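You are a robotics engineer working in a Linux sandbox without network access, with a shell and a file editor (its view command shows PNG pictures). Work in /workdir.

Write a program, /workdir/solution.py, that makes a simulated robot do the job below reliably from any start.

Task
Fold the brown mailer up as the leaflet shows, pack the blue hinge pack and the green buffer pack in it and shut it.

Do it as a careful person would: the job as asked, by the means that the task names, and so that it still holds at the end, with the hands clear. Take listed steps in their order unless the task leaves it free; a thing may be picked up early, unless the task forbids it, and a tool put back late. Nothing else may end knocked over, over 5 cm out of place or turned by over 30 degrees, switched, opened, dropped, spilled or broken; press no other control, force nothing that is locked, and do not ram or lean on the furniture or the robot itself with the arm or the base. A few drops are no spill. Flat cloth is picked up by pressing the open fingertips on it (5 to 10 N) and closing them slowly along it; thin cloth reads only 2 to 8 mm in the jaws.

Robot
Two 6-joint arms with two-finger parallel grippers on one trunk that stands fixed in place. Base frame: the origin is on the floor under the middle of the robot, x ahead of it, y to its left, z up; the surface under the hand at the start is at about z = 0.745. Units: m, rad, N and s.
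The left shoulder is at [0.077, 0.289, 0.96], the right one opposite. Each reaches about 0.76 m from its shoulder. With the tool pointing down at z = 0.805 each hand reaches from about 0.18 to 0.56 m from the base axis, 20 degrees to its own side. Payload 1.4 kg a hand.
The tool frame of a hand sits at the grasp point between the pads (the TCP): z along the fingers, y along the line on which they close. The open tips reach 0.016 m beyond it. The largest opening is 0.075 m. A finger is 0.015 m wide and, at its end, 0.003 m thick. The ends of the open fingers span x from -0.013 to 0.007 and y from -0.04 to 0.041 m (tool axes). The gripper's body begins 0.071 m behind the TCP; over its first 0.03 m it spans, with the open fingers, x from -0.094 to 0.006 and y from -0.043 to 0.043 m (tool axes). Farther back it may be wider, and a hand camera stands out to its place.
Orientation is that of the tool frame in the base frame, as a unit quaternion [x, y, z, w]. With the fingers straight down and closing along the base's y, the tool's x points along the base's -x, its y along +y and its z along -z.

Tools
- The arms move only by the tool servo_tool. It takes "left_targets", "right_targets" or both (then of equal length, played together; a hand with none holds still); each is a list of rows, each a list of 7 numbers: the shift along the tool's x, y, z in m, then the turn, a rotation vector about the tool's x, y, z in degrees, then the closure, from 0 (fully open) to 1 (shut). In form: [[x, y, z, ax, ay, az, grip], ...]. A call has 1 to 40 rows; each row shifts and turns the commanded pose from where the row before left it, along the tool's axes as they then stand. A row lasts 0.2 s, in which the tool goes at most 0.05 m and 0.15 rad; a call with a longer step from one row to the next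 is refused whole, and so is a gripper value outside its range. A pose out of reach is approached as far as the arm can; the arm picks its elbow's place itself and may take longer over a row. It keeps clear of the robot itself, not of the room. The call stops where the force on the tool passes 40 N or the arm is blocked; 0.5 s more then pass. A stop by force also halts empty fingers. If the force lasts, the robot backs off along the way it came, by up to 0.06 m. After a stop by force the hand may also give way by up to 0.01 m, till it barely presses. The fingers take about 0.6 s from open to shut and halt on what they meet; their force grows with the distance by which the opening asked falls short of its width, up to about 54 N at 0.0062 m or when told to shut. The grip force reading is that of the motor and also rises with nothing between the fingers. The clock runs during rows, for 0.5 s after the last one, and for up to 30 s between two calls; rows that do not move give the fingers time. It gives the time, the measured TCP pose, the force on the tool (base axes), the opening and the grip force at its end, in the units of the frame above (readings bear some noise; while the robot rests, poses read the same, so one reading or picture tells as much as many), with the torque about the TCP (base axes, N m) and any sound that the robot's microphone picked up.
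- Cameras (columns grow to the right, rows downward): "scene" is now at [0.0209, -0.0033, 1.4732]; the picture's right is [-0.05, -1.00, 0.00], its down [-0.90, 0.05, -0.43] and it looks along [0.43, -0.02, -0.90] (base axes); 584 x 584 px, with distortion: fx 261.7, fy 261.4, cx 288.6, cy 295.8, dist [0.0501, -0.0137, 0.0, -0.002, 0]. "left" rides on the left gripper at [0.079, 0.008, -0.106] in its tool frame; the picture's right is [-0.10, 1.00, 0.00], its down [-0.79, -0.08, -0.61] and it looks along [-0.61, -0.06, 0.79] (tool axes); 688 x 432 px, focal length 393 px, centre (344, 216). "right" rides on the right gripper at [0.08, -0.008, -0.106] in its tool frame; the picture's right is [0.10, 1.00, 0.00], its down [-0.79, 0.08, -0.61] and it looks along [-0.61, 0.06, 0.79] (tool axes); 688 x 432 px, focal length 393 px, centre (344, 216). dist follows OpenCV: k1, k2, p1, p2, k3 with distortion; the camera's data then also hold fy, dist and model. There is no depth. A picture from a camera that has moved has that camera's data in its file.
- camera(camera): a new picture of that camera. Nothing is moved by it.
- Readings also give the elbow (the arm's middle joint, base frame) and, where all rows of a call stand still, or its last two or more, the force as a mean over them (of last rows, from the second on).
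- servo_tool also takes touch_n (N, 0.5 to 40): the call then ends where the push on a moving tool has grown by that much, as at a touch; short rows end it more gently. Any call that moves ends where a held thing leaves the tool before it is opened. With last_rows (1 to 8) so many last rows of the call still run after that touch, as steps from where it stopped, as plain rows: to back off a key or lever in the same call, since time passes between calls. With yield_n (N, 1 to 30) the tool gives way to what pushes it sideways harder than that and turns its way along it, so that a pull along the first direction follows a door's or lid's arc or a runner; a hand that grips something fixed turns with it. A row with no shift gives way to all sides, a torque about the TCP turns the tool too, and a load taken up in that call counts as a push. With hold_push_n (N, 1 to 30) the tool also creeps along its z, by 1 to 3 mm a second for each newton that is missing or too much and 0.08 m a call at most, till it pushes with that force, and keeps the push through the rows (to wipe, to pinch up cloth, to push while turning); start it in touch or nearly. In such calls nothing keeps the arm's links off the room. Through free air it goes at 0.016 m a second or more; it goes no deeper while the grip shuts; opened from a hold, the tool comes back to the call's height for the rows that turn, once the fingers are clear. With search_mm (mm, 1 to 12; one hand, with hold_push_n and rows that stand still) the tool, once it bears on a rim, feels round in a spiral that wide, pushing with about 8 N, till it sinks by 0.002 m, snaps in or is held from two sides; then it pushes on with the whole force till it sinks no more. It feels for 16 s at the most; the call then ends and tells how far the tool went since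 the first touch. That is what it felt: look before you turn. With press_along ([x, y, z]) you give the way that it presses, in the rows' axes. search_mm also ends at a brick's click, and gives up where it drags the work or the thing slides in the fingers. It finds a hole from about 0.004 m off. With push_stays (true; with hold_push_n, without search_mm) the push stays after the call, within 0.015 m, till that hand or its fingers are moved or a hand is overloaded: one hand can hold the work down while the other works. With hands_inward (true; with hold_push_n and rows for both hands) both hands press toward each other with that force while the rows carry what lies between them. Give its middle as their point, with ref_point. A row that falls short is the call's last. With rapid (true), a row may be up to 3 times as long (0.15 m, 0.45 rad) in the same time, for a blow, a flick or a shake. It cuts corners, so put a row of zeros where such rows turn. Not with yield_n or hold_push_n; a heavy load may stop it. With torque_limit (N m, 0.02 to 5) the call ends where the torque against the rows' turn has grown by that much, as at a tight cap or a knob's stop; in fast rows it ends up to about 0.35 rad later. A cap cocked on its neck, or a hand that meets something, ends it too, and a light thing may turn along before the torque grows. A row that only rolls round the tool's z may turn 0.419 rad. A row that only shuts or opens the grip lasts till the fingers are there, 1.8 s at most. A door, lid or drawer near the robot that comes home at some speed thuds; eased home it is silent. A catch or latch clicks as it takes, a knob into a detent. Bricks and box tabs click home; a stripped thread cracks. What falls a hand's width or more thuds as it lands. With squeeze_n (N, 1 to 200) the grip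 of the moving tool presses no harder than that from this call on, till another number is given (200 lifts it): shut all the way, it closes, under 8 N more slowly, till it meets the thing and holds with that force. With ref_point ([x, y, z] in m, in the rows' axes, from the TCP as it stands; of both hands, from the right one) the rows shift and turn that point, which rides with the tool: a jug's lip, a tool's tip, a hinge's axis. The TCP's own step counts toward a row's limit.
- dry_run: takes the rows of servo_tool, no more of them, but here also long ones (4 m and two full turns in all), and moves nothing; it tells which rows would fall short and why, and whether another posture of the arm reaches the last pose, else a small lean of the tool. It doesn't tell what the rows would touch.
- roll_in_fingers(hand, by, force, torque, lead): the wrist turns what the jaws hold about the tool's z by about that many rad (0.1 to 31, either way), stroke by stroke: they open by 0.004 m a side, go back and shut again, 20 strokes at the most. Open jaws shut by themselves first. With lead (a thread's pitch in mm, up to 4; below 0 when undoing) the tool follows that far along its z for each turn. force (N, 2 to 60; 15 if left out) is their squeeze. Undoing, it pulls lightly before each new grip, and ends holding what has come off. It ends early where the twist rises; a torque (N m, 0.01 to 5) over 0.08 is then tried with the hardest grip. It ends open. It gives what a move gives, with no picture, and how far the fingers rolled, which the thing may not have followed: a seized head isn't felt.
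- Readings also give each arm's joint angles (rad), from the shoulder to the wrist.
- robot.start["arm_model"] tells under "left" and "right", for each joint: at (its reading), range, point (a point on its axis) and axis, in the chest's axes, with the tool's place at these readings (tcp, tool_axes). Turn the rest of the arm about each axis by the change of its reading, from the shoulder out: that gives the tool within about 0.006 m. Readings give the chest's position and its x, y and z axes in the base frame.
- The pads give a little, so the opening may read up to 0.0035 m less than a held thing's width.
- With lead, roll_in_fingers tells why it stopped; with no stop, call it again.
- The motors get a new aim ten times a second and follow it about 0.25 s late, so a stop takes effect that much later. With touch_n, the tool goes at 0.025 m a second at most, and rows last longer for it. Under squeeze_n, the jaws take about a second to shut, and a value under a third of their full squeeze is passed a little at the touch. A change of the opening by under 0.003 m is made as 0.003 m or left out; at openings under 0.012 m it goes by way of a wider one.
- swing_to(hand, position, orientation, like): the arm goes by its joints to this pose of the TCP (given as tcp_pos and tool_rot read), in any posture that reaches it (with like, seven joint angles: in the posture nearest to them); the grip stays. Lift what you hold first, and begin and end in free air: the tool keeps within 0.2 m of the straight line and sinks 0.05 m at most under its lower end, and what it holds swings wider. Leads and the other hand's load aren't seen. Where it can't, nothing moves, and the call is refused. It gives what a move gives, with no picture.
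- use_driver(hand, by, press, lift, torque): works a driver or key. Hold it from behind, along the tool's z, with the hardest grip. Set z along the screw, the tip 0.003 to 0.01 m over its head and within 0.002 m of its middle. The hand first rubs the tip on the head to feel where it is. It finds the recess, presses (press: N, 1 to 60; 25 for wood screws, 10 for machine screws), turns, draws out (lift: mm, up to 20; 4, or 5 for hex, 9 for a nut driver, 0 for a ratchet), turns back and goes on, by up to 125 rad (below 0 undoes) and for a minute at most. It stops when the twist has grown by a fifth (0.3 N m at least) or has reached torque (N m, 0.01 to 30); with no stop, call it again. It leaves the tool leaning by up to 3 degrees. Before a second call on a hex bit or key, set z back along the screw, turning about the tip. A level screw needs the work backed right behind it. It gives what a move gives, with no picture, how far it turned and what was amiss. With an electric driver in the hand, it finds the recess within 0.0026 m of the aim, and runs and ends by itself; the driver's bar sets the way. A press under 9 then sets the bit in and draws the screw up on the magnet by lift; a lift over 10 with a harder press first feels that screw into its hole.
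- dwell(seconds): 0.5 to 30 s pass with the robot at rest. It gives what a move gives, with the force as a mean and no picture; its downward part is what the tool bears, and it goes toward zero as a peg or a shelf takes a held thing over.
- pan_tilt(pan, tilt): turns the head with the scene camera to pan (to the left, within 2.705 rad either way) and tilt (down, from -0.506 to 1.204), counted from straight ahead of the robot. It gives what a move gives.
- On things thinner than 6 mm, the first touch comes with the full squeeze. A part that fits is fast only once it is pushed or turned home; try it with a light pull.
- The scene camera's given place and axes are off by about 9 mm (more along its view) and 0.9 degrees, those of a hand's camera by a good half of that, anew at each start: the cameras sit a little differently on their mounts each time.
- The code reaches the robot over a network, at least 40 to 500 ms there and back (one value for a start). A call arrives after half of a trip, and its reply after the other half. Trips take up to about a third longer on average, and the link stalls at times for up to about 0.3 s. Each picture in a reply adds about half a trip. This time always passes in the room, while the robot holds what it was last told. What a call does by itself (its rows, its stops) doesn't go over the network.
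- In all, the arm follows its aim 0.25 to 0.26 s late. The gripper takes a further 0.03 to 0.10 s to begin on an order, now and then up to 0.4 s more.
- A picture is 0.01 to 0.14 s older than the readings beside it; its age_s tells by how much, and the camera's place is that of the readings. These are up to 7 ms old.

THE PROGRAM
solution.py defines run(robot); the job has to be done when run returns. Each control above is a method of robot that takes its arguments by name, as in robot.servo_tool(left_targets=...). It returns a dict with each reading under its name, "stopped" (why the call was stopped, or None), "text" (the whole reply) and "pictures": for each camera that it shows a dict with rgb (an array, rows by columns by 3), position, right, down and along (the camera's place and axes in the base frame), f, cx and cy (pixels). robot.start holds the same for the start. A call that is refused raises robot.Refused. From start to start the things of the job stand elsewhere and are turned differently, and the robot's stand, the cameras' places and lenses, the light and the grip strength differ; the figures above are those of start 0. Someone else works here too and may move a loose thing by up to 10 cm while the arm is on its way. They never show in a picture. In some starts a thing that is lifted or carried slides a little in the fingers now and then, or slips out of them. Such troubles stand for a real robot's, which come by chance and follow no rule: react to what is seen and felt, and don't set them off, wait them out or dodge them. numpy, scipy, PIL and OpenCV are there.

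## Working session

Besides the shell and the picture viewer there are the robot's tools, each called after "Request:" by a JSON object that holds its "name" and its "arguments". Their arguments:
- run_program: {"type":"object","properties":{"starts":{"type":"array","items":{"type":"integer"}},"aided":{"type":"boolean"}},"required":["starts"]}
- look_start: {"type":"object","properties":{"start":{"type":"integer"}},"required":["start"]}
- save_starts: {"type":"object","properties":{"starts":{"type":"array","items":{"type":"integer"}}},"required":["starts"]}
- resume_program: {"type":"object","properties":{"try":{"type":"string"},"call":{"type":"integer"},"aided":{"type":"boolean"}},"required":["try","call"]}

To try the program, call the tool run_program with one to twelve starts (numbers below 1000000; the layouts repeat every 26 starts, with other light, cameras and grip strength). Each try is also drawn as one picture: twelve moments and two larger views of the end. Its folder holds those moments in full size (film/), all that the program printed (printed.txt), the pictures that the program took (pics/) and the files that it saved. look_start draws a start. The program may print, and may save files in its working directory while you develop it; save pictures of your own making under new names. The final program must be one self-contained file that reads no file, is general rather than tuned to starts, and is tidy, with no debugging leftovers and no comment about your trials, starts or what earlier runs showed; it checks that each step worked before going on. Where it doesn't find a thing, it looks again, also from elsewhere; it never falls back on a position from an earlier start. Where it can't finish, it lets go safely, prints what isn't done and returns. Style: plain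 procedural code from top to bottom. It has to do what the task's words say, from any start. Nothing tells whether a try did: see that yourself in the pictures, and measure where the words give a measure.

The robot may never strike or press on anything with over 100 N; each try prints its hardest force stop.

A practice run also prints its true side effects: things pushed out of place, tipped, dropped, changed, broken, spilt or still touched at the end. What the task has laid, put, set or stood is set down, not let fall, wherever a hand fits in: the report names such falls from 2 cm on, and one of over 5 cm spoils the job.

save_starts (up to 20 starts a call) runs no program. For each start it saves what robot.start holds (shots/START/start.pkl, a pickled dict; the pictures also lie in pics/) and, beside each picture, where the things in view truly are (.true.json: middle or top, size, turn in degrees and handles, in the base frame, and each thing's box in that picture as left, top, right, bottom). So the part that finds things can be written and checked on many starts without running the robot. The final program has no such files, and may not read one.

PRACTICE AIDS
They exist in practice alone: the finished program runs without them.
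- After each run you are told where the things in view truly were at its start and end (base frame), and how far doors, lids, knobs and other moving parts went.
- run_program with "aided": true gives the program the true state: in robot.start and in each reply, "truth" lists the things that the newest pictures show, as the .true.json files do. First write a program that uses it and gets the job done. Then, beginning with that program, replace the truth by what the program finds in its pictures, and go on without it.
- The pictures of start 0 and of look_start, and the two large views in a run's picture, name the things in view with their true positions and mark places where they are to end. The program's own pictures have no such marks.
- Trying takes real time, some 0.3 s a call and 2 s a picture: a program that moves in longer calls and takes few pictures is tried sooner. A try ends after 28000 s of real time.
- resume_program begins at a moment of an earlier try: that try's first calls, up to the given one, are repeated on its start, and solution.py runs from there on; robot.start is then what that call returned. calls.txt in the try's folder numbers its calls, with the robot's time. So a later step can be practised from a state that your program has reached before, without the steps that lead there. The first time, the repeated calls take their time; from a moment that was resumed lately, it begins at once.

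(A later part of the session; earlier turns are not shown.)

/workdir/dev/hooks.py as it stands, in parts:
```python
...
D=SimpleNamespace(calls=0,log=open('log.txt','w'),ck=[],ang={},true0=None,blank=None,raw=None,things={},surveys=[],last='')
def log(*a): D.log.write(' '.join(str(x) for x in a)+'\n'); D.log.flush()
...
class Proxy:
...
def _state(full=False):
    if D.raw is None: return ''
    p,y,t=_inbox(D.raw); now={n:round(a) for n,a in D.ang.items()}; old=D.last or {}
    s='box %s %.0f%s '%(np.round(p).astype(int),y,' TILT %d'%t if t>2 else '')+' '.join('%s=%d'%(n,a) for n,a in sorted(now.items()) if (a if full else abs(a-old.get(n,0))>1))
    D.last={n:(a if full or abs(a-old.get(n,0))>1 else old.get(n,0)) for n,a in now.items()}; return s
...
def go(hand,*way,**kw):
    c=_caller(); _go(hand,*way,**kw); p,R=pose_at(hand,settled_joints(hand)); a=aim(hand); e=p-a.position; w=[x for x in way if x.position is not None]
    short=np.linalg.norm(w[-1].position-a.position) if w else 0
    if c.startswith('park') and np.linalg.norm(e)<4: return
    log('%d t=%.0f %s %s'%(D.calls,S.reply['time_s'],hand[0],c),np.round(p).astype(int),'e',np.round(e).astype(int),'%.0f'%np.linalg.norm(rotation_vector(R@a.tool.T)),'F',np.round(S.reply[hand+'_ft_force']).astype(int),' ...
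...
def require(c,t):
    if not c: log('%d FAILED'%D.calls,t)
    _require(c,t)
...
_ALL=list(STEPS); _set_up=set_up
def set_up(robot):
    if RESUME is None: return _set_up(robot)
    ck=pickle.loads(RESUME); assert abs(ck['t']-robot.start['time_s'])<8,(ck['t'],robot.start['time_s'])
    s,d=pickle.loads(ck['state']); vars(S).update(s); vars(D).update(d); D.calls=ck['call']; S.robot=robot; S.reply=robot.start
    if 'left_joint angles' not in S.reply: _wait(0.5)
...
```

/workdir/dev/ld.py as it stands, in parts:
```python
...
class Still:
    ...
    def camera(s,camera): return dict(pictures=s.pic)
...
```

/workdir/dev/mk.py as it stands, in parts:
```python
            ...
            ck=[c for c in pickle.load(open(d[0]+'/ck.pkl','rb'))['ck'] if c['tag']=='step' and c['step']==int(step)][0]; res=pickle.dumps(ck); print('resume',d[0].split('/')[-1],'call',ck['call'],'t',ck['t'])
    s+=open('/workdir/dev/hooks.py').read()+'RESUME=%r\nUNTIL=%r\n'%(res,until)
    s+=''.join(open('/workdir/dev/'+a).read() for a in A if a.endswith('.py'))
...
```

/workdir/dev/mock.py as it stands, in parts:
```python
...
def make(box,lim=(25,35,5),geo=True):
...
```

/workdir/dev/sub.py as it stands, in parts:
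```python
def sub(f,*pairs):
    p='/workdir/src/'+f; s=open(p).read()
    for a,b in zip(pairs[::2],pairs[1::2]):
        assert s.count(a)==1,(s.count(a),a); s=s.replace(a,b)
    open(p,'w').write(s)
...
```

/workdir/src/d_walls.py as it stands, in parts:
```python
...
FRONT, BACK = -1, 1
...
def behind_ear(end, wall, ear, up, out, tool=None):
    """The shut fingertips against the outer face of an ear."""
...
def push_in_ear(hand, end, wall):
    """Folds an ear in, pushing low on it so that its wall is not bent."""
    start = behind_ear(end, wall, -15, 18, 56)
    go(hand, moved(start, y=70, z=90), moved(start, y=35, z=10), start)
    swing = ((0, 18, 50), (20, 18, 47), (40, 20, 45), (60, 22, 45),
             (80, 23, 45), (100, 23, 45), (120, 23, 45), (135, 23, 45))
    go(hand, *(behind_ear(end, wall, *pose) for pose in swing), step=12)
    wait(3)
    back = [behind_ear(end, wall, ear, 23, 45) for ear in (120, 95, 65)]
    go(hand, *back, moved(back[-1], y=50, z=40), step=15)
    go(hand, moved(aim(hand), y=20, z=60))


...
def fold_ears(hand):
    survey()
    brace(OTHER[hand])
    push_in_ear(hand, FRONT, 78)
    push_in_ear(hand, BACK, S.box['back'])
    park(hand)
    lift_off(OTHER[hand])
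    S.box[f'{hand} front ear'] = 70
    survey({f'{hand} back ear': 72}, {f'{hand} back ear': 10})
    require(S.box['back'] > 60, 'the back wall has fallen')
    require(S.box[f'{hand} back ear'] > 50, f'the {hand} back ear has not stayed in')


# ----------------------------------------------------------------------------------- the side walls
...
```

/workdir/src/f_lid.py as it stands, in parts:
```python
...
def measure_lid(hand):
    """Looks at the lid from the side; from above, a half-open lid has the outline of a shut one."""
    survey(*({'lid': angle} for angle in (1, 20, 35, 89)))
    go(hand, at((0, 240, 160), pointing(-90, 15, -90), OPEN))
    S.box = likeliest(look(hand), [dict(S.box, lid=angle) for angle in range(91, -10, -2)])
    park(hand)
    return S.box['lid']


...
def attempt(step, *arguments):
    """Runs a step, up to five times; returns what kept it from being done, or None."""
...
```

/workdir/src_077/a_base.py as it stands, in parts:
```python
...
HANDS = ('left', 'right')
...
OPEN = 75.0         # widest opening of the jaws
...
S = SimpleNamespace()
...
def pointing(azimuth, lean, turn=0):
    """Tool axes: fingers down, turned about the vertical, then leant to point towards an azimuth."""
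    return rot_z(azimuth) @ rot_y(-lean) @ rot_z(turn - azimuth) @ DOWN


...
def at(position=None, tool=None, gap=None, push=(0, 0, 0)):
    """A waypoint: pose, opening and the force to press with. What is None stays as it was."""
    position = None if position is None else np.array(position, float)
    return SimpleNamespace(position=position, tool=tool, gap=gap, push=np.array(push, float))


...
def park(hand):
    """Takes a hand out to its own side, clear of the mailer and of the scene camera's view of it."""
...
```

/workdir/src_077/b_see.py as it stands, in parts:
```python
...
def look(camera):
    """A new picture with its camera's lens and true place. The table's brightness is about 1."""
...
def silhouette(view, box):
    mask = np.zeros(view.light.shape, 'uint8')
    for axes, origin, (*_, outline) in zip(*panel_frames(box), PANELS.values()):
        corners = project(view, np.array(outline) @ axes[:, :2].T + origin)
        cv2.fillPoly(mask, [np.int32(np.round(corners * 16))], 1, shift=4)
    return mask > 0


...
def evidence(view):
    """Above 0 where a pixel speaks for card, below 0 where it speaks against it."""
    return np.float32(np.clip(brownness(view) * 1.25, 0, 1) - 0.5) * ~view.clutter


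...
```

```bash
cd /workdir; for d in runs/083* runs/081*; do echo -n "$(basename $d): "; grep -E "push_in_ear:3 \[ *-" $d/log.txt | head -2 | sed 's/\[ */[/g; s/  */ /g' | awk '{printf "%s e%s %s %s box%s %s | ", $3,$9,$10,$11,$21,$22}'; grep -A1 -E "SURVEY (fold_ears:8|survey_side)" $d/log.txt | grep TRUE | head -7 | sed 's/\[ */[/; s/  */ /g' | awk '{printf "%s,%s ", $3,$4}'; echo; done
```

```text
083_start101: l e[-2 3 -1] box[0 -1 | r e[-1 6 2] box[0 1 | [0,0 [0,0 [-1,0 [0,-1 [0,0 [0,-1 [0,0 
083_start103: l e[0 3 2] box[0 -1 | r e[-2 4 2] box[-1 1 | [-1,0 [0,0 [0,0 [-1,1 [-1,1 [-1,1 [-1,0 
083_start104: l e[-2 3 0] box[0 0 | r e[-1 5 1] box[0 0 | [0,0 [0,0 [0,0 [0,0 [0,0 [0,-1 [0,0 
083_start105: l e[-1 4 -1] box[0 0 | r e[-4 3 0] box[-1 1 | [-1,0 [-1,0 [-1,-1 [-1,-1 [-1,-1 [-1,-1 [-1,1 
083_start106: l e[-4 2 -1] box[0 0 | r e[-5 5 0] box[-1 1 | [-1,0 [0,0 [0,1 [0,-1 [-1,-2 [0,-2 [0,0 
083_start107: l e[0 4 2] box[1 -1 | r e[-3 4 -1] box[0 0 | [0,-1 [0,0 [-1,0 [-1,1 [-1,1 [0,1 [0,0 
083_start108: l e[1 4 2] box[1 0 | r e[-1 4 1] box[0 0 | [0,0 [1,0 [0,0 [0,1 [0,1 [1,1 [1,0 
083_start112: l e[-3 3 -1] box[0 0 | r e[0 5 3] box[-1 0 | [-1,0 [-1,0 [-1,0 [-1,-1 [0,-1 [0,-1 [0,0 
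083_start114: l e[-3 1 -1] box[0 0 | r e[1 4 1] box[-1 0 | [-1,0 [0,0 [0,0 [-1,-1 [-1,-1 [-1,-1 [0,0 
083_start115: l e[-2 4 0] box[0 0 | r e[-2 4 1] box[-1 1 | [-1,1 [0,1 [-1,0 [0,1 [0,2 [0,2 [0,1 
083_start119: l e[0 4 1] box[0 0 | r e[-3 4 0] box[0 0 | [0,0 [0,0 [0,0 [-1,-1 [-1,-1 [-1,-1 [0,1 
083_start99: l e[-3 4 -2] box[0 -1 | r e[0 9 -6] box[-5 1 | [-5,1 [-5,1 [-4,2 [0,0 [0,0 [0,0 [0,-1 
081_start102: l e[-1 2 -1] box[0 -1 | r e[-1 6 2] box[-3 0 | [-3,0 [-1,-1 [-2,-1 [-1,1 [-1,1 [-1,1 [0,0 
081_start79: l e[0 4 -1] box[0 0 | r e[-5 4 -1] box[-1 1 | [-1,0 [-1,0 [-1,0 [-1,0 [-1,0 [-1,-1 [-1,1 
081_start86: l e[-3 2 -2] box[0 0 | r e[-2 5 1] box[-1 0 | [-1,0 [0,-1 [-1,-1 [0,0 [0,-1 [-1,-1 [0,0 
081_start88: l e[-5 1 -2] box[0 0 | r e[3 5 0] box[0 1 | [0,0 [0,0 [0,0 [-1,0 [0,-1 [0,-1 [0,0 
081_start89: l e[-2 4 -1] box[0 0 | r e[-2 5 -2] box[-1 1 | [-1,0 [0,0 [0,0 [-1,1 [-1,2 [0,2 [-1,0 
081_start91: l e[1 4 1] box[-1 -2 | r e[-1 5 0] box[-3 0 | [-3,-1 [-1,0 [-2,0 [-1,0 [-1,0 [-1,0 [-1,-1 
081_start93: l e[-2 5 0] box[0 0 | r e[-2 5 1] box[0 0 | [0,0 [0,1 [0,1 [0,0 [0,0 [0,0 [1,0 
081_start94: l e[2 4 0] box[-1 -1 | r e[-4 4 -2] box[-1 1 | [0,0 [0,-1 [-1,0 [-1,1 [-1,1 [-1,1 [0,0 
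081_start95: l e[-2 4 -2] box[-1 0 | r e[-4 5 0] box[-2 1 | [-2,0 [-1,0 [-1,0 [-1,1 [-1,1 [-1,1 [-1,0 
081_start96: l e[1 5 1] box[0 -1 | r e[0 5 1] box[-2 1 | [-2,0 [-1,0 [-1,0 [-1,2 [-1,1 [-1,2 [0,0 
081_start97: l e[-1 4 0] box[0 0 | r e[-2 4 0] box[1 0 | [0,0 [1,0 [1,0 [0,1 [0,1 [0,1 [1,0 
081_start98: l e[-1 5 -1] box[-1 0 | r e[-3 4 0] box[-1 1 | [-1,0 [0,0 [0,0 [0,-1 [-1,-1 [0,-1 [0,1 
```

```bash
cd /workdir; ls runs/083_start99/pics | sed -n 20,40p | tr '\n' ' '; cat dev/ld.py; cat dev/t5.py | head -30
```

```text
024_left.png 027_left.json 027_left.png 029_left.json 029_left.png 032_left.json 032_left.png 034_left.json 034_left.png 039_right.json 039_right.png 042_right.json 042_right.png 044_right.json 044_right.png 047_right.json 047_right.png 049_right.json 049_right.png 051_right.json 051_right.png # loads the sources offline
import pickle,glob,json,numpy as np,cv2
np.set_printoptions(precision=1,suppress=True,linewidth=200)
def load():
    g={}; exec(compile(''.join(open(f).read() for f in sorted(glob.glob('/workdir/src/*.py'))),'src','exec'),g); return g
class Still:
    def __init__(s,start): s.start=start; s.pic=start['pictures']
    def camera(s,camera): return dict(pictures=s.pic)
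def restore(g,run,step):
    """state at the beginning of a step of a run"""
    d=glob.glob('/workdir/runs/%s*'%run)[0]; ck=[c for c in pickle.load(open(d+'/ck.pkl','rb'))['ck'] if c['step']==step][0]; s,D=pickle.loads(ck['state']); vars(g['S']).update(s); return d,D
def picture(g,d,name):
    p=json.load(open('%s/pics/%s.json'%(d,name))); p['rgb']=cv2.imread('%s/pics/%s.png'%(d,name))[...,::-1].copy(); cam=name.split('_')[1]
    g['S'].robot=Still(dict(pictures={cam:p})); return p
import sys,re; sys.path.insert(0,'/workdir/dev')
from ld import *
g=load(); S=g['S']
for d in sorted(glob.glob('/workdir/runs/073*')):
    L=open(d+'/log.txt').read().split('\n'); idx=[i for i,l in enumerate(L) if re.match(r'\d+ PACK .* pack (left|right) ',l)]
    if not idx: continue
    restore(g,d.split('/')[-1],8); pics=sorted([p.split('/')[-1][:-4] for p in glob.glob(d+'/pics/*.png') if 'scene' not in p])
    n=sum(' LID ' in l for l in L); pics=pics[:len(pics)-n][-len(idx):]; out=[]
    for i,p in zip(idx,pics):
        if 'INJAWS' not in L[i+1] and 'badly' not in L[i+1]: continue
        name=re.match(r'\d+ PACK (.* pack)',L[i])[1]; hand=p.split('_')[1]; j=picture(g,d,p); arm=S.arm[hand]
        z=int(re.search(r'\[ *-?\d+ +-?\d+ +(-?\d+)\]',L[i-1])[1]); pitch=28 if j['along'][2]>-0.6 else 0
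        q=g['joints_for'](hand,np.array([0,300,z],float),g['pointing'](0,pitch),arm.home); arm.way=np.zeros(6)
        S.reply={hand+'_joint angles':np.insert(q,2,0),hand+'_opening':g['PACKS'][name][0][0]/1e3}
        g['require']=lambda c,t:None
        t=re.search(r'true \[ *(\S+) +(\S+)',L[i+1])
        out.append('%.0f/%s'%(g['offset_in_jaws'](hand,name),'%.0f,%.0f'%(float(t[1]),float(t[2])) if t else '?'))
    print(d[-7:],*out)
```

```bash
cd /workdir; python3 - <<'EOF'
import sys; sys.path.insert(0,'dev')
from sub import *
sub('d_walls.py',"    start = behind_ear(end, wall, -15, 18, 56)\n","    start = behind_ear(end, wall, -28 if end == FRONT else -15, 18, 56)\n",
"""    require(S.box[f'{hand} back ear'] > 50, f'the {hand} back ear has not stayed in')
""","""    require(S.box[f'{hand} back ear'] > 50, f'the {hand} back ear has not stayed in')
    require(seen_from_side(hand, f'{hand} front ear', (70, 0)), f'the {hand} front ear has not stayed in')
""")
s=open('src/b_see.py').read()
s+='''

def seen_from_side(hand, name, angles):
    """Which of these angles a crease has, for one that the scene camera cannot tell from above."""
    go(hand, at((0, 240, 160), pointing(-90, 15, -90), OPEN))
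    S.box = likeliest(look(hand), [dict(S.box, **{name: angle}) for angle in angles])
    park(hand)
    return S.box[name]
'''
open('src/b_see.py','w').write(s)
sub('f_lid.py','''    go(hand, at((0, 240, 160), pointing(-90, 15, -90), OPEN))
    S.box = likeliest(look(hand), [dict(S.box, lid=angle) for angle in range(91, -10, -2)])
    park(hand)
    return S.box['lid']
''','''    return seen_from_side(hand, 'lid', range(91, -10, -2))
''')
s=open('dev/hooks.py').read()
s+='''_lk=likeliest
def likeliest(view,boxes):
    if view.camera!='scene' and len(boxes)==2:
        e=evidence(view); a,b=(silhouette(view,x) for x in boxes); log('%d EARCHECK'%D.calls,view.camera,'patch',np.sum(b&~a),'mean %.2f'%e[b&~a].mean(),'other',np.sum(a&~b),'true',D.ang.get(view.camera[0]+'fe'))
    return _lk(view,boxes)
'''
open('dev/hooks.py','w').write(s)
EOF
cat > dev/x6.py <<'EOF'
def run(robot):
    set_up(Proxy(robot)); D.step=4
    for h in HANDS: seen_from_side(h,h+' front ear',(70,0))
    for s in _ALL[4:6]: log(attempt(*s[1:]))
    log('== END',_state(True))
EOF
python3 - <<'EOF'
import sys; sys.path.insert(0,'/workdir/dev')
from mock import *
for box in ((385,19,2),(400,110,0),(400,-105,0),(385,-30,-2)):
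    g=make(box,lim=(20,20,3)); S=g['S']; S.lead='left'; S.box['back']=75; g['require']=lambda c,t:None; g['look']=lambda c:None; g['likeliest']=lambda v,b:b[0]
    for h in ('left','right'): g['fold_ears'](h)
EOF
python3 dev/mk.py 083_start99:5 x6.py
```

```text
(385, 19, 2) push_in_ear 3 left [-100.  152.   13.] plate 9 hands 162 table 33 ik 0 0
(385, 19, 2) push_in_ear 6 left [-37.  76.  31.] plate 18 hands 75 table 34 ik 0 0
(385, -30, -2) push_in_ear 3 right [-100.  152.   13.] plate 9 hands 162 table 33 ik 0 0
(385, -30, -2) push_in_ear 6 right [-37.  76.  31.] plate 18 hands 75 table 34 ik 0 0
resume 083_start99 call 154 t 404.6
1717 lines
```

```bash
cd /workdir && ls && ls runs | tail -5 && wc -l src/*.py && cat dev/x6.py
```

```text
dev
pics
runs
shots
solution.py
src
src_077
start0
083_start112
083_start114
083_start115
083_start119
083_start99
  385 src/a_base.py
  380 src/b_see.py
   63 src/c_packs_see.py
  414 src/d_walls.py
  150 src/e_packs.py
  213 src/f_lid.py
 1605 total
def run(robot):
    set_up(Proxy(robot)); D.step=4
    for h in HANDS: seen_from_side(h,h+' front ear',(70,0))
    for s in _ALL[4:6]: log(attempt(*s[1:]))
    log('== END',_state(True))
```

Request:
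{"name": "resume_program", "arguments": {"try": "083_start99", "call": 154, "aided": true}}

```text
start 99: the program ran to its end; ended at 660 s after 100 calls; force stops 0; side effects: none; picture: runs/084_start99/film.png
truly, at the start (base frame, m): brown mailer middle [0.375, 0.025, 0.746], turned -90.0 degrees; blue hinge pack middle [0.369, 0.388, 0.755], turned 45.0 degrees; brown mailer inside top [0.379, 0.025, 0.748], turned -90.0 degrees; green buffer pack middle [0.391, -0.333, 0.754], turned -66.0 degrees; brown mailer right front ear middle [0.276, -0.11, 0.746], turned to -0.0 degrees (shut 90.0, open 0.0); brown mailer right outer wall middle [0.375, -0.117, 0.746], turned to 0.0 degrees (shut 90.0, open 0.0); brown mailer right wall top middle [0.375, -0.155, 0.746], turned to 0.0 degrees (shut 90.0, open 0.0); brown mailer right inner wall middle [0.375, -0.192, 0.746], turned to 0.0 degrees (shut 90.0, open 0.0); brown mailer left front ear middle [0.276, 0.16, 0.746], turned to -0.0 degrees (shut 90.0, open 0.0); brown mailer front wall middle [0.275, 0.025, 0.746], turned to 0.0 degrees (shut 90.0, open 0.0); brown mailer left outer wall middle [0.375, 0.167, 0.746], turned to 0.0 degrees (shut 90.0, open 0.0); brown mailer right back ear middle [0.474, -0.11, 0.746], turned to 0.0 degrees (shut 90.0, open 0.0); brown mailer left wall top middle [0.375, 0.205, 0.746], turned to 0.0 degrees (shut 90.0, open 0.0); brown mailer left inner wall middle [0.375, 0.242, 0.746], turned to 0.0 degrees (shut 90.0, open 0.0); brown mailer left back ear middle [0.474, 0.16, 0.746], turned to 0.0 degrees (shut 90.0, open 0.0); brown mailer back wall middle [0.476, 0.025, 0.746], turned to -0.0 degrees (shut 90.0, open 0.0)
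truly, at the end (base frame, m): brown mailer middle [0.395, 0.027, 0.746], turned -90.0 degrees; blue hinge pack middle [0.369, 0.388, 0.755], turned 45.0 degrees; brown mailer inside top [0.399, 0.027, 0.748], turned -90.0 degrees; green buffer pack middle [0.391, -0.333, 0.754], turned -66.0 degrees; brown mailer left inner wall middle [0.396, 0.244, 0.747], turned to 0.1 degrees (shut 90.0, open 0.0); brown mailer left wall top middle [0.396, 0.207, 0.747], turned to 0.3 degrees (shut 90.0, open 0.0); brown mailer left front ear middle [0.355, 0.145, 0.78], turned to 64.5 degrees (shut 90.0, open 0.0); brown mailer left lid wing middle [0.467, 0.15, 0.88], turned to 0.0 degrees (shut 90.0, open 0.0); brown mailer left outer wall middle [0.395, 0.17, 0.747], turned to 0.1 degrees (shut 90.0, open 0.0); brown mailer left back ear middle [0.436, 0.144, 0.78], turned to 66.6 degrees (shut 90.0, open 0.0); brown mailer right lid wing middle [0.467, -0.096, 0.88], turned to 0.0 degrees (shut 90.0, open 0.0); brown mailer right wall top middle [0.395, -0.078, 0.815], turned to 88.0 degrees (shut 90.0, open 0.0); brown mailer right front ear middle [0.357, -0.078, 0.78], turned to 89.6 degrees (shut 90.0, open 0.0); brown mailer right outer wall middle [0.395, -0.082, 0.781], turned to 89.6 degrees (shut 90.0, open 0.0); brown mailer right inner wall middle [0.395, -0.074, 0.781], turned to 91.4 degrees (shut 90.0, open 0.0); brown mailer right back ear middle [0.433, -0.078, 0.78], turned to 89.6 degrees (shut 90.0, open 0.0)
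truly, parts that move: brown mailer right front ear turns from 90 (shut) to 0 (open) degrees: -0 at the start, -2.3 to 121.3 on the way, 89.6 at the end; brown mailer right outer wall turns from 90 (shut) to 0 (open) degrees: 0 at the start, -0.2 to 95.8 on the way, 89.6 at the end; brown mailer right wall top turns from 90 (shut) to 0 (open) degrees: 0 at the start, -0.2 to 89 on the way, 88 at the end; brown mailer right inner wall turns from 90 (shut) to 0 (open) degrees: 0 at the start, 0 to 111.2 on the way, 91.4 at the end; brown mailer left front ear turns from 90 (shut) to 0 (open) degrees: -0 at the start, -2.3 to 125.7 on the way, 64.5 at the end; brown mailer front wall turns from 90 (shut) to 0 (open) degrees: 0 at the start, 0 to 136.2 on the way, 87.6 at the end; brown mailer left outer wall turns from 90 (shut) to 0 (open) degrees: 0 at the start, 0 to 1 on the way, 0.1 at the end; brown mailer right back ear turns from 90 (shut) to 0 (open) degrees: 0 at the start, -13.7 to 138.8 on the way, 89.6 at the end
```

```bash
cd /workdir && grep -E "EARCHECK|END|FAILED|push_in_ear:3" runs/084_start99/log.txt; cat dev/hooks.py; cat dev/mk.py
```

```text
156 EARCHECK left patch 2308 mean -0.06 other 0 true 70.9
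160 EARCHECK right patch 2128 mean 0.50 other 0 true -0.1
166 t=437 r push_in_ear:3 [-102  159   15] e [-3  7  2] 2 F [ 0 -8  6] op 0  | box [-5  1  0] -0 rfe=-2
171 t=453 r push_in_ear:3 [ 91 160  16] e [1 2 3] 0 F [0 0 0] op 0  | box [-5  1  0] -0 
183 EARCHECK right patch 2106 mean -0.40 other 0 true 68.3
== END box [-2  1  0] -0 B=88 F=88 lbe=67 lfe=64 rI=91 rO=90 rT=88 rbe=90 rfe=90

# ==== development hooks
import pickle, sys, traceback
np.set_printoptions(precision=1,suppress=True,linewidth=200)
D=SimpleNamespace(calls=0,log=open('log.txt','w'),ck=[],ang={},true0=None,blank=None,raw=None,things={},surveys=[],last='')
def log(*a): D.log.write(' '.join(str(x) for x in a)+'\n'); D.log.flush()
def _ab(n):
    w=n.split(); return {'front':'F','back':'B','lid':'Lid','tuck':'Tuck'}.get(n) or w[0][0]+{'front':'fe','back':'be','outer':'O','top':'T','inner':'I','wing':'W'}[w[1]]
_TN={'front wall':'F','back wall':'B','lid':'Lid','tuck flap':'Tuck'}
for _s in HANDS: _TN.update({_s+' '+a:_s[0]+b for a,b in (('front ear','fe'),('back ear','be'),('outer wall','O'),('wall top','T'),('inner wall','I'),('lid wing','W'))})
class Proxy:
    def __init__(s,r): s._r=r; s.start=r.start; s.Refused=r.Refused; s.note(r.start)
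    def note(s,r):
        t=r.get('truth')
        if t is None: return
        for x in (t['things'] if isinstance(t,dict) else t):
            n=x['name'].replace('brown mailer ','')
            if n in _TN and 'now' in x: D.ang[_TN[n]]=x['now']
            if n=='brown mailer': D.raw=(np.array(x['centre'])*1e3,x['yaw']+90,x['tilt'])
            if n in PACKS: D.things[n]=(np.array(x['centre'])*1e3,x['yaw']+90,x['tilt'])
    def __getattr__(s,name):
        def f(**kw):
            D.calls+=1
            try: r=getattr(s._r,name)(**kw)
            except s.Refused as e: log('  ! REFUSED',D.calls,name,e); raise
            s.note(r)
            extra=[l for l in r['text'].split('\n') if l and not l.startswith(('time_s','left_','right_','left joints','right joints','chest','head pan','stopped','stops so far','pictures','camera'))] if name!='camera' else []
            if r.get('stopped') or extra: log('  !',D.calls,r.get('stopped') or '',extra)
            return r
        return f
def _inbox(t):
    c=rot_z(D.blank[1]-D.true0[1])@(t[0]-D.true0[0])+D.blank[0] if D.true0 else t[0]; a,o=frame_of(S.box); return a.T@(c-o),t[1]-(D.true0[1]-D.blank[1] if D.true0 else 0)-S.box['yaw'],t[2]
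def _state(full=False):
    if D.raw is None: return ''
    p,y,t=_inbox(D.raw); now={n:round(a) for n,a in D.ang.items()}; old=D.last or {}
    s='box %s %.0f%s '%(np.round(p).astype(int),y,' TILT %d'%t if t>2 else '')+' '.join('%s=%d'%(n,a) for n,a in sorted(now.items()) if (a if full else abs(a-old.get(n,0))>1))
    D.last={n:(a if full or abs(a-old.get(n,0))>1 else old.get(n,0)) for n,a in now.items()}; return s
def _caller():
    f=sys._getframe(2)
    while f.f_code.co_name in ('pinch','<genexpr>','go'): f=f.f_back
    return '%s:%d'%(f.f_code.co_name,f.f_lineno-f.f_code.co_firstlineno)
_go,_wait,_survey,_attempt,_run,_require,_fit,_find,_adjust=go,wait,survey,attempt,run,require,fit_mailer,find_pack,adjust
def go(hand,*way,**kw):
    c=_caller(); _go(hand,*way,**kw); p,R=pose_at(hand,settled_joints(hand)); a=aim(hand); e=p-a.position; w=[x for x in way if x.position is not None]
    short=np.linalg.norm(w[-1].position-a.position) if w else 0
    if c.startswith('park') and np.linalg.norm(e)<4: return
    log('%d t=%.0f %s %s'%(D.calls,S.reply['time_s'],hand[0],c),np.round(p).astype(int),'e',np.round(e).astype(int),'%.0f'%np.linalg.norm(rotation_vector(R@a.tool.T)),'F',np.round(S.reply[hand+'_ft_force']).astype(int),'op %.0f'%opening(hand),'SHORT %.0f'%short if short>2 else '','|',_state())
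def wait(seconds):
    _wait(seconds)
    if seconds>1: log('%d   wait %g |'%(D.calls,seconds),_state())
def fit_mailer(view,box,slack):
    b,q=_fit(view,box,slack); m=silhouette(view,b); e=evidence(view); D.q='q=%.2f miss=%d extra=%d'%(q,np.sum((e<0)&grown(m,-1)),np.sum((e>0)&grown(m,20)&~grown(m,1)))
    if q<=.45: log('  POOR FIT',D.q)
    return b,q
def survey(*g):
    old=dict(S.box); c=_caller()
    try: v=_survey(*g)
    finally: D.surveys.append(dict(call=D.calls,box=old,guesses=g,ang=dict(D.ang)))
    log('%d SURVEY %s at %.0f %.0f %.1f moved %.0f %.0f'%(D.calls,c,S.box['x'],S.box['y'],S.box['yaw'],S.box['x']-old['x'],S.box['y']-old['y']),D.q,' '.join('%s=%.0f'%(_ab(n),S.box[n]) for n in PANELS if S.box[n] not in (0,90)),'\n      TRUE',_state(True))
    return v
def find_pack(view,name):
    r=_find(view,name); t=D.things.get(name)
    log('%d PACK'%D.calls,name,view.camera,r and np.array(r),'true',t and (rot_z(D.blank[1]-D.true0[1])@(t[0]-D.true0[0])+D.blank[0],round((t[1]+D.blank[1]-D.true0[1])%180),t[2])); return r
def adjust(s,f,rough):
    r=_adjust(s,f,rough)
    if len(f)==2:
        log('ADJUST',len(s),'misfit %.2f'%r,{k:round(S.box[k],1) for k in ('x','y','z','yaw')},D.raw,*[(h,S.arm[h].errors) for h in HANDS])
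        if D.raw: D.true0=D.raw; D.blank=(frame_of(S.box)[1],S.box['yaw'])
    return r
def require(c,t):
    if not c: log('%d FAILED'%D.calls,t)
    _require(c,t)
def checkpoint(tag):
    D.ck.append(dict(tag=tag,call=D.calls,t=S.reply['time_s'],step=D.step,state=pickle.dumps(({k:v for k,v in vars(S).items() if k not in ('robot','reply')},{k:getattr(D,k) for k in ('ang','true0','blank','raw','things')}))))
    pickle.dump(dict(ck=D.ck,surveys=D.surveys),open('ck.pkl','wb'))
def attempt(step,*a):
    D.step=[i for i,s in enumerate(_ALL) if s[1:]==(step,*a)][0]; log('== STEP',D.step,step.__name__,*a,'call',D.calls,'t=%.0f'%S.reply['time_s']); checkpoint('step'); r=_attempt(step,*a)
    for n,t in D.things.items():
        if step is pack and n==a[0]: log('   PLACED',*_inbox(t))
    return r
_ALL=list(STEPS); _set_up=set_up
def set_up(robot):
    if RESUME is None: return _set_up(robot)
    ck=pickle.loads(RESUME); assert abs(ck['t']-robot.start['time_s'])<8,(ck['t'],robot.start['time_s'])
    s,d=pickle.loads(ck['state']); vars(S).update(s); vars(D).update(d); D.calls=ck['call']; S.robot=robot; S.reply=robot.start
    if 'left_joint angles' not in S.reply: _wait(0.5)
def run(robot):
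    STEPS[:]=_ALL[pickle.loads(RESUME)['step'] if RESUME else 0:UNTIL]
    try: _run(Proxy(robot)); log('== END t=%.0f'%S.reply['time_s'],_state(True))
    except BaseException: log(traceback.format_exc()); raise
    finally: checkpoint('end')
_ml=measure_lid
def measure_lid(h):
    r=_ml(h); log('%d LID'%D.calls,r,'true',D.ang.get('Lid')); return r
_spot,_oij=spot_of,offset_in_jaws
def spot_of(v,n):
    r=_spot(v,n); t=D.things.get(n); log('%d SPOT'%D.calls,n[:5],r,'true',t and '%s %.0f %.0f'%_inbox(t)); return r
def offset_in_jaws(h,n):
    r=_oij(h,n); t=D.things.get(n); log('%d INJAWS'%D.calls,r,'true',t and _inbox(t)[0]*[1,SIDE[h],1]-where(h),t and t[2]); return r
_lk=likeliest
def likeliest(view,boxes):
    if view.camera!='scene' and len(boxes)==2:
        e=evidence(view); a,b=(silhouette(view,x) for x in boxes); log('%d EARCHECK'%D.calls,view.camera,'patch',np.sum(b&~a),'mean %.2f'%e[b&~a].mean(),'other',np.sum(a&~b),'true',D.ang.get(view.camera[0]+'fe'))
    return _lk(view,boxes)
# mk.py [final] [RUN:step] [until=N] : builds solution.py
import sys,glob,pickle
s=''.join(open(f).read() for f in sorted(glob.glob('/workdir/src/*.py'))); A=sys.argv[1:]
if 'final' not in A:
    res=None; until=None
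    for a in A:
        if a.startswith('until='): until=int(a[6:])
        elif ':' in a:
            run,step=a.split(':'); d=glob.glob('/workdir/runs/%s*'%run); assert len(d)==1,d
            ck=[c for c in pickle.load(open(d[0]+'/ck.pkl','rb'))['ck'] if c['tag']=='step' and c['step']==int(step)][0]; res=pickle.dumps(ck); print('resume',d[0].split('/')[-1],'call',ck['call'],'t',ck['t'])
    s+=open('/workdir/dev/hooks.py').read()+'RESUME=%r\nUNTIL=%r\n'%(res,until)
    s+=''.join(open('/workdir/dev/'+a).read() for a in A if a.endswith('.py'))
compile(s,'solution.py','exec'); open('/workdir/solution.py','w').write(s); print(len(s.split('\n')),'lines')
```

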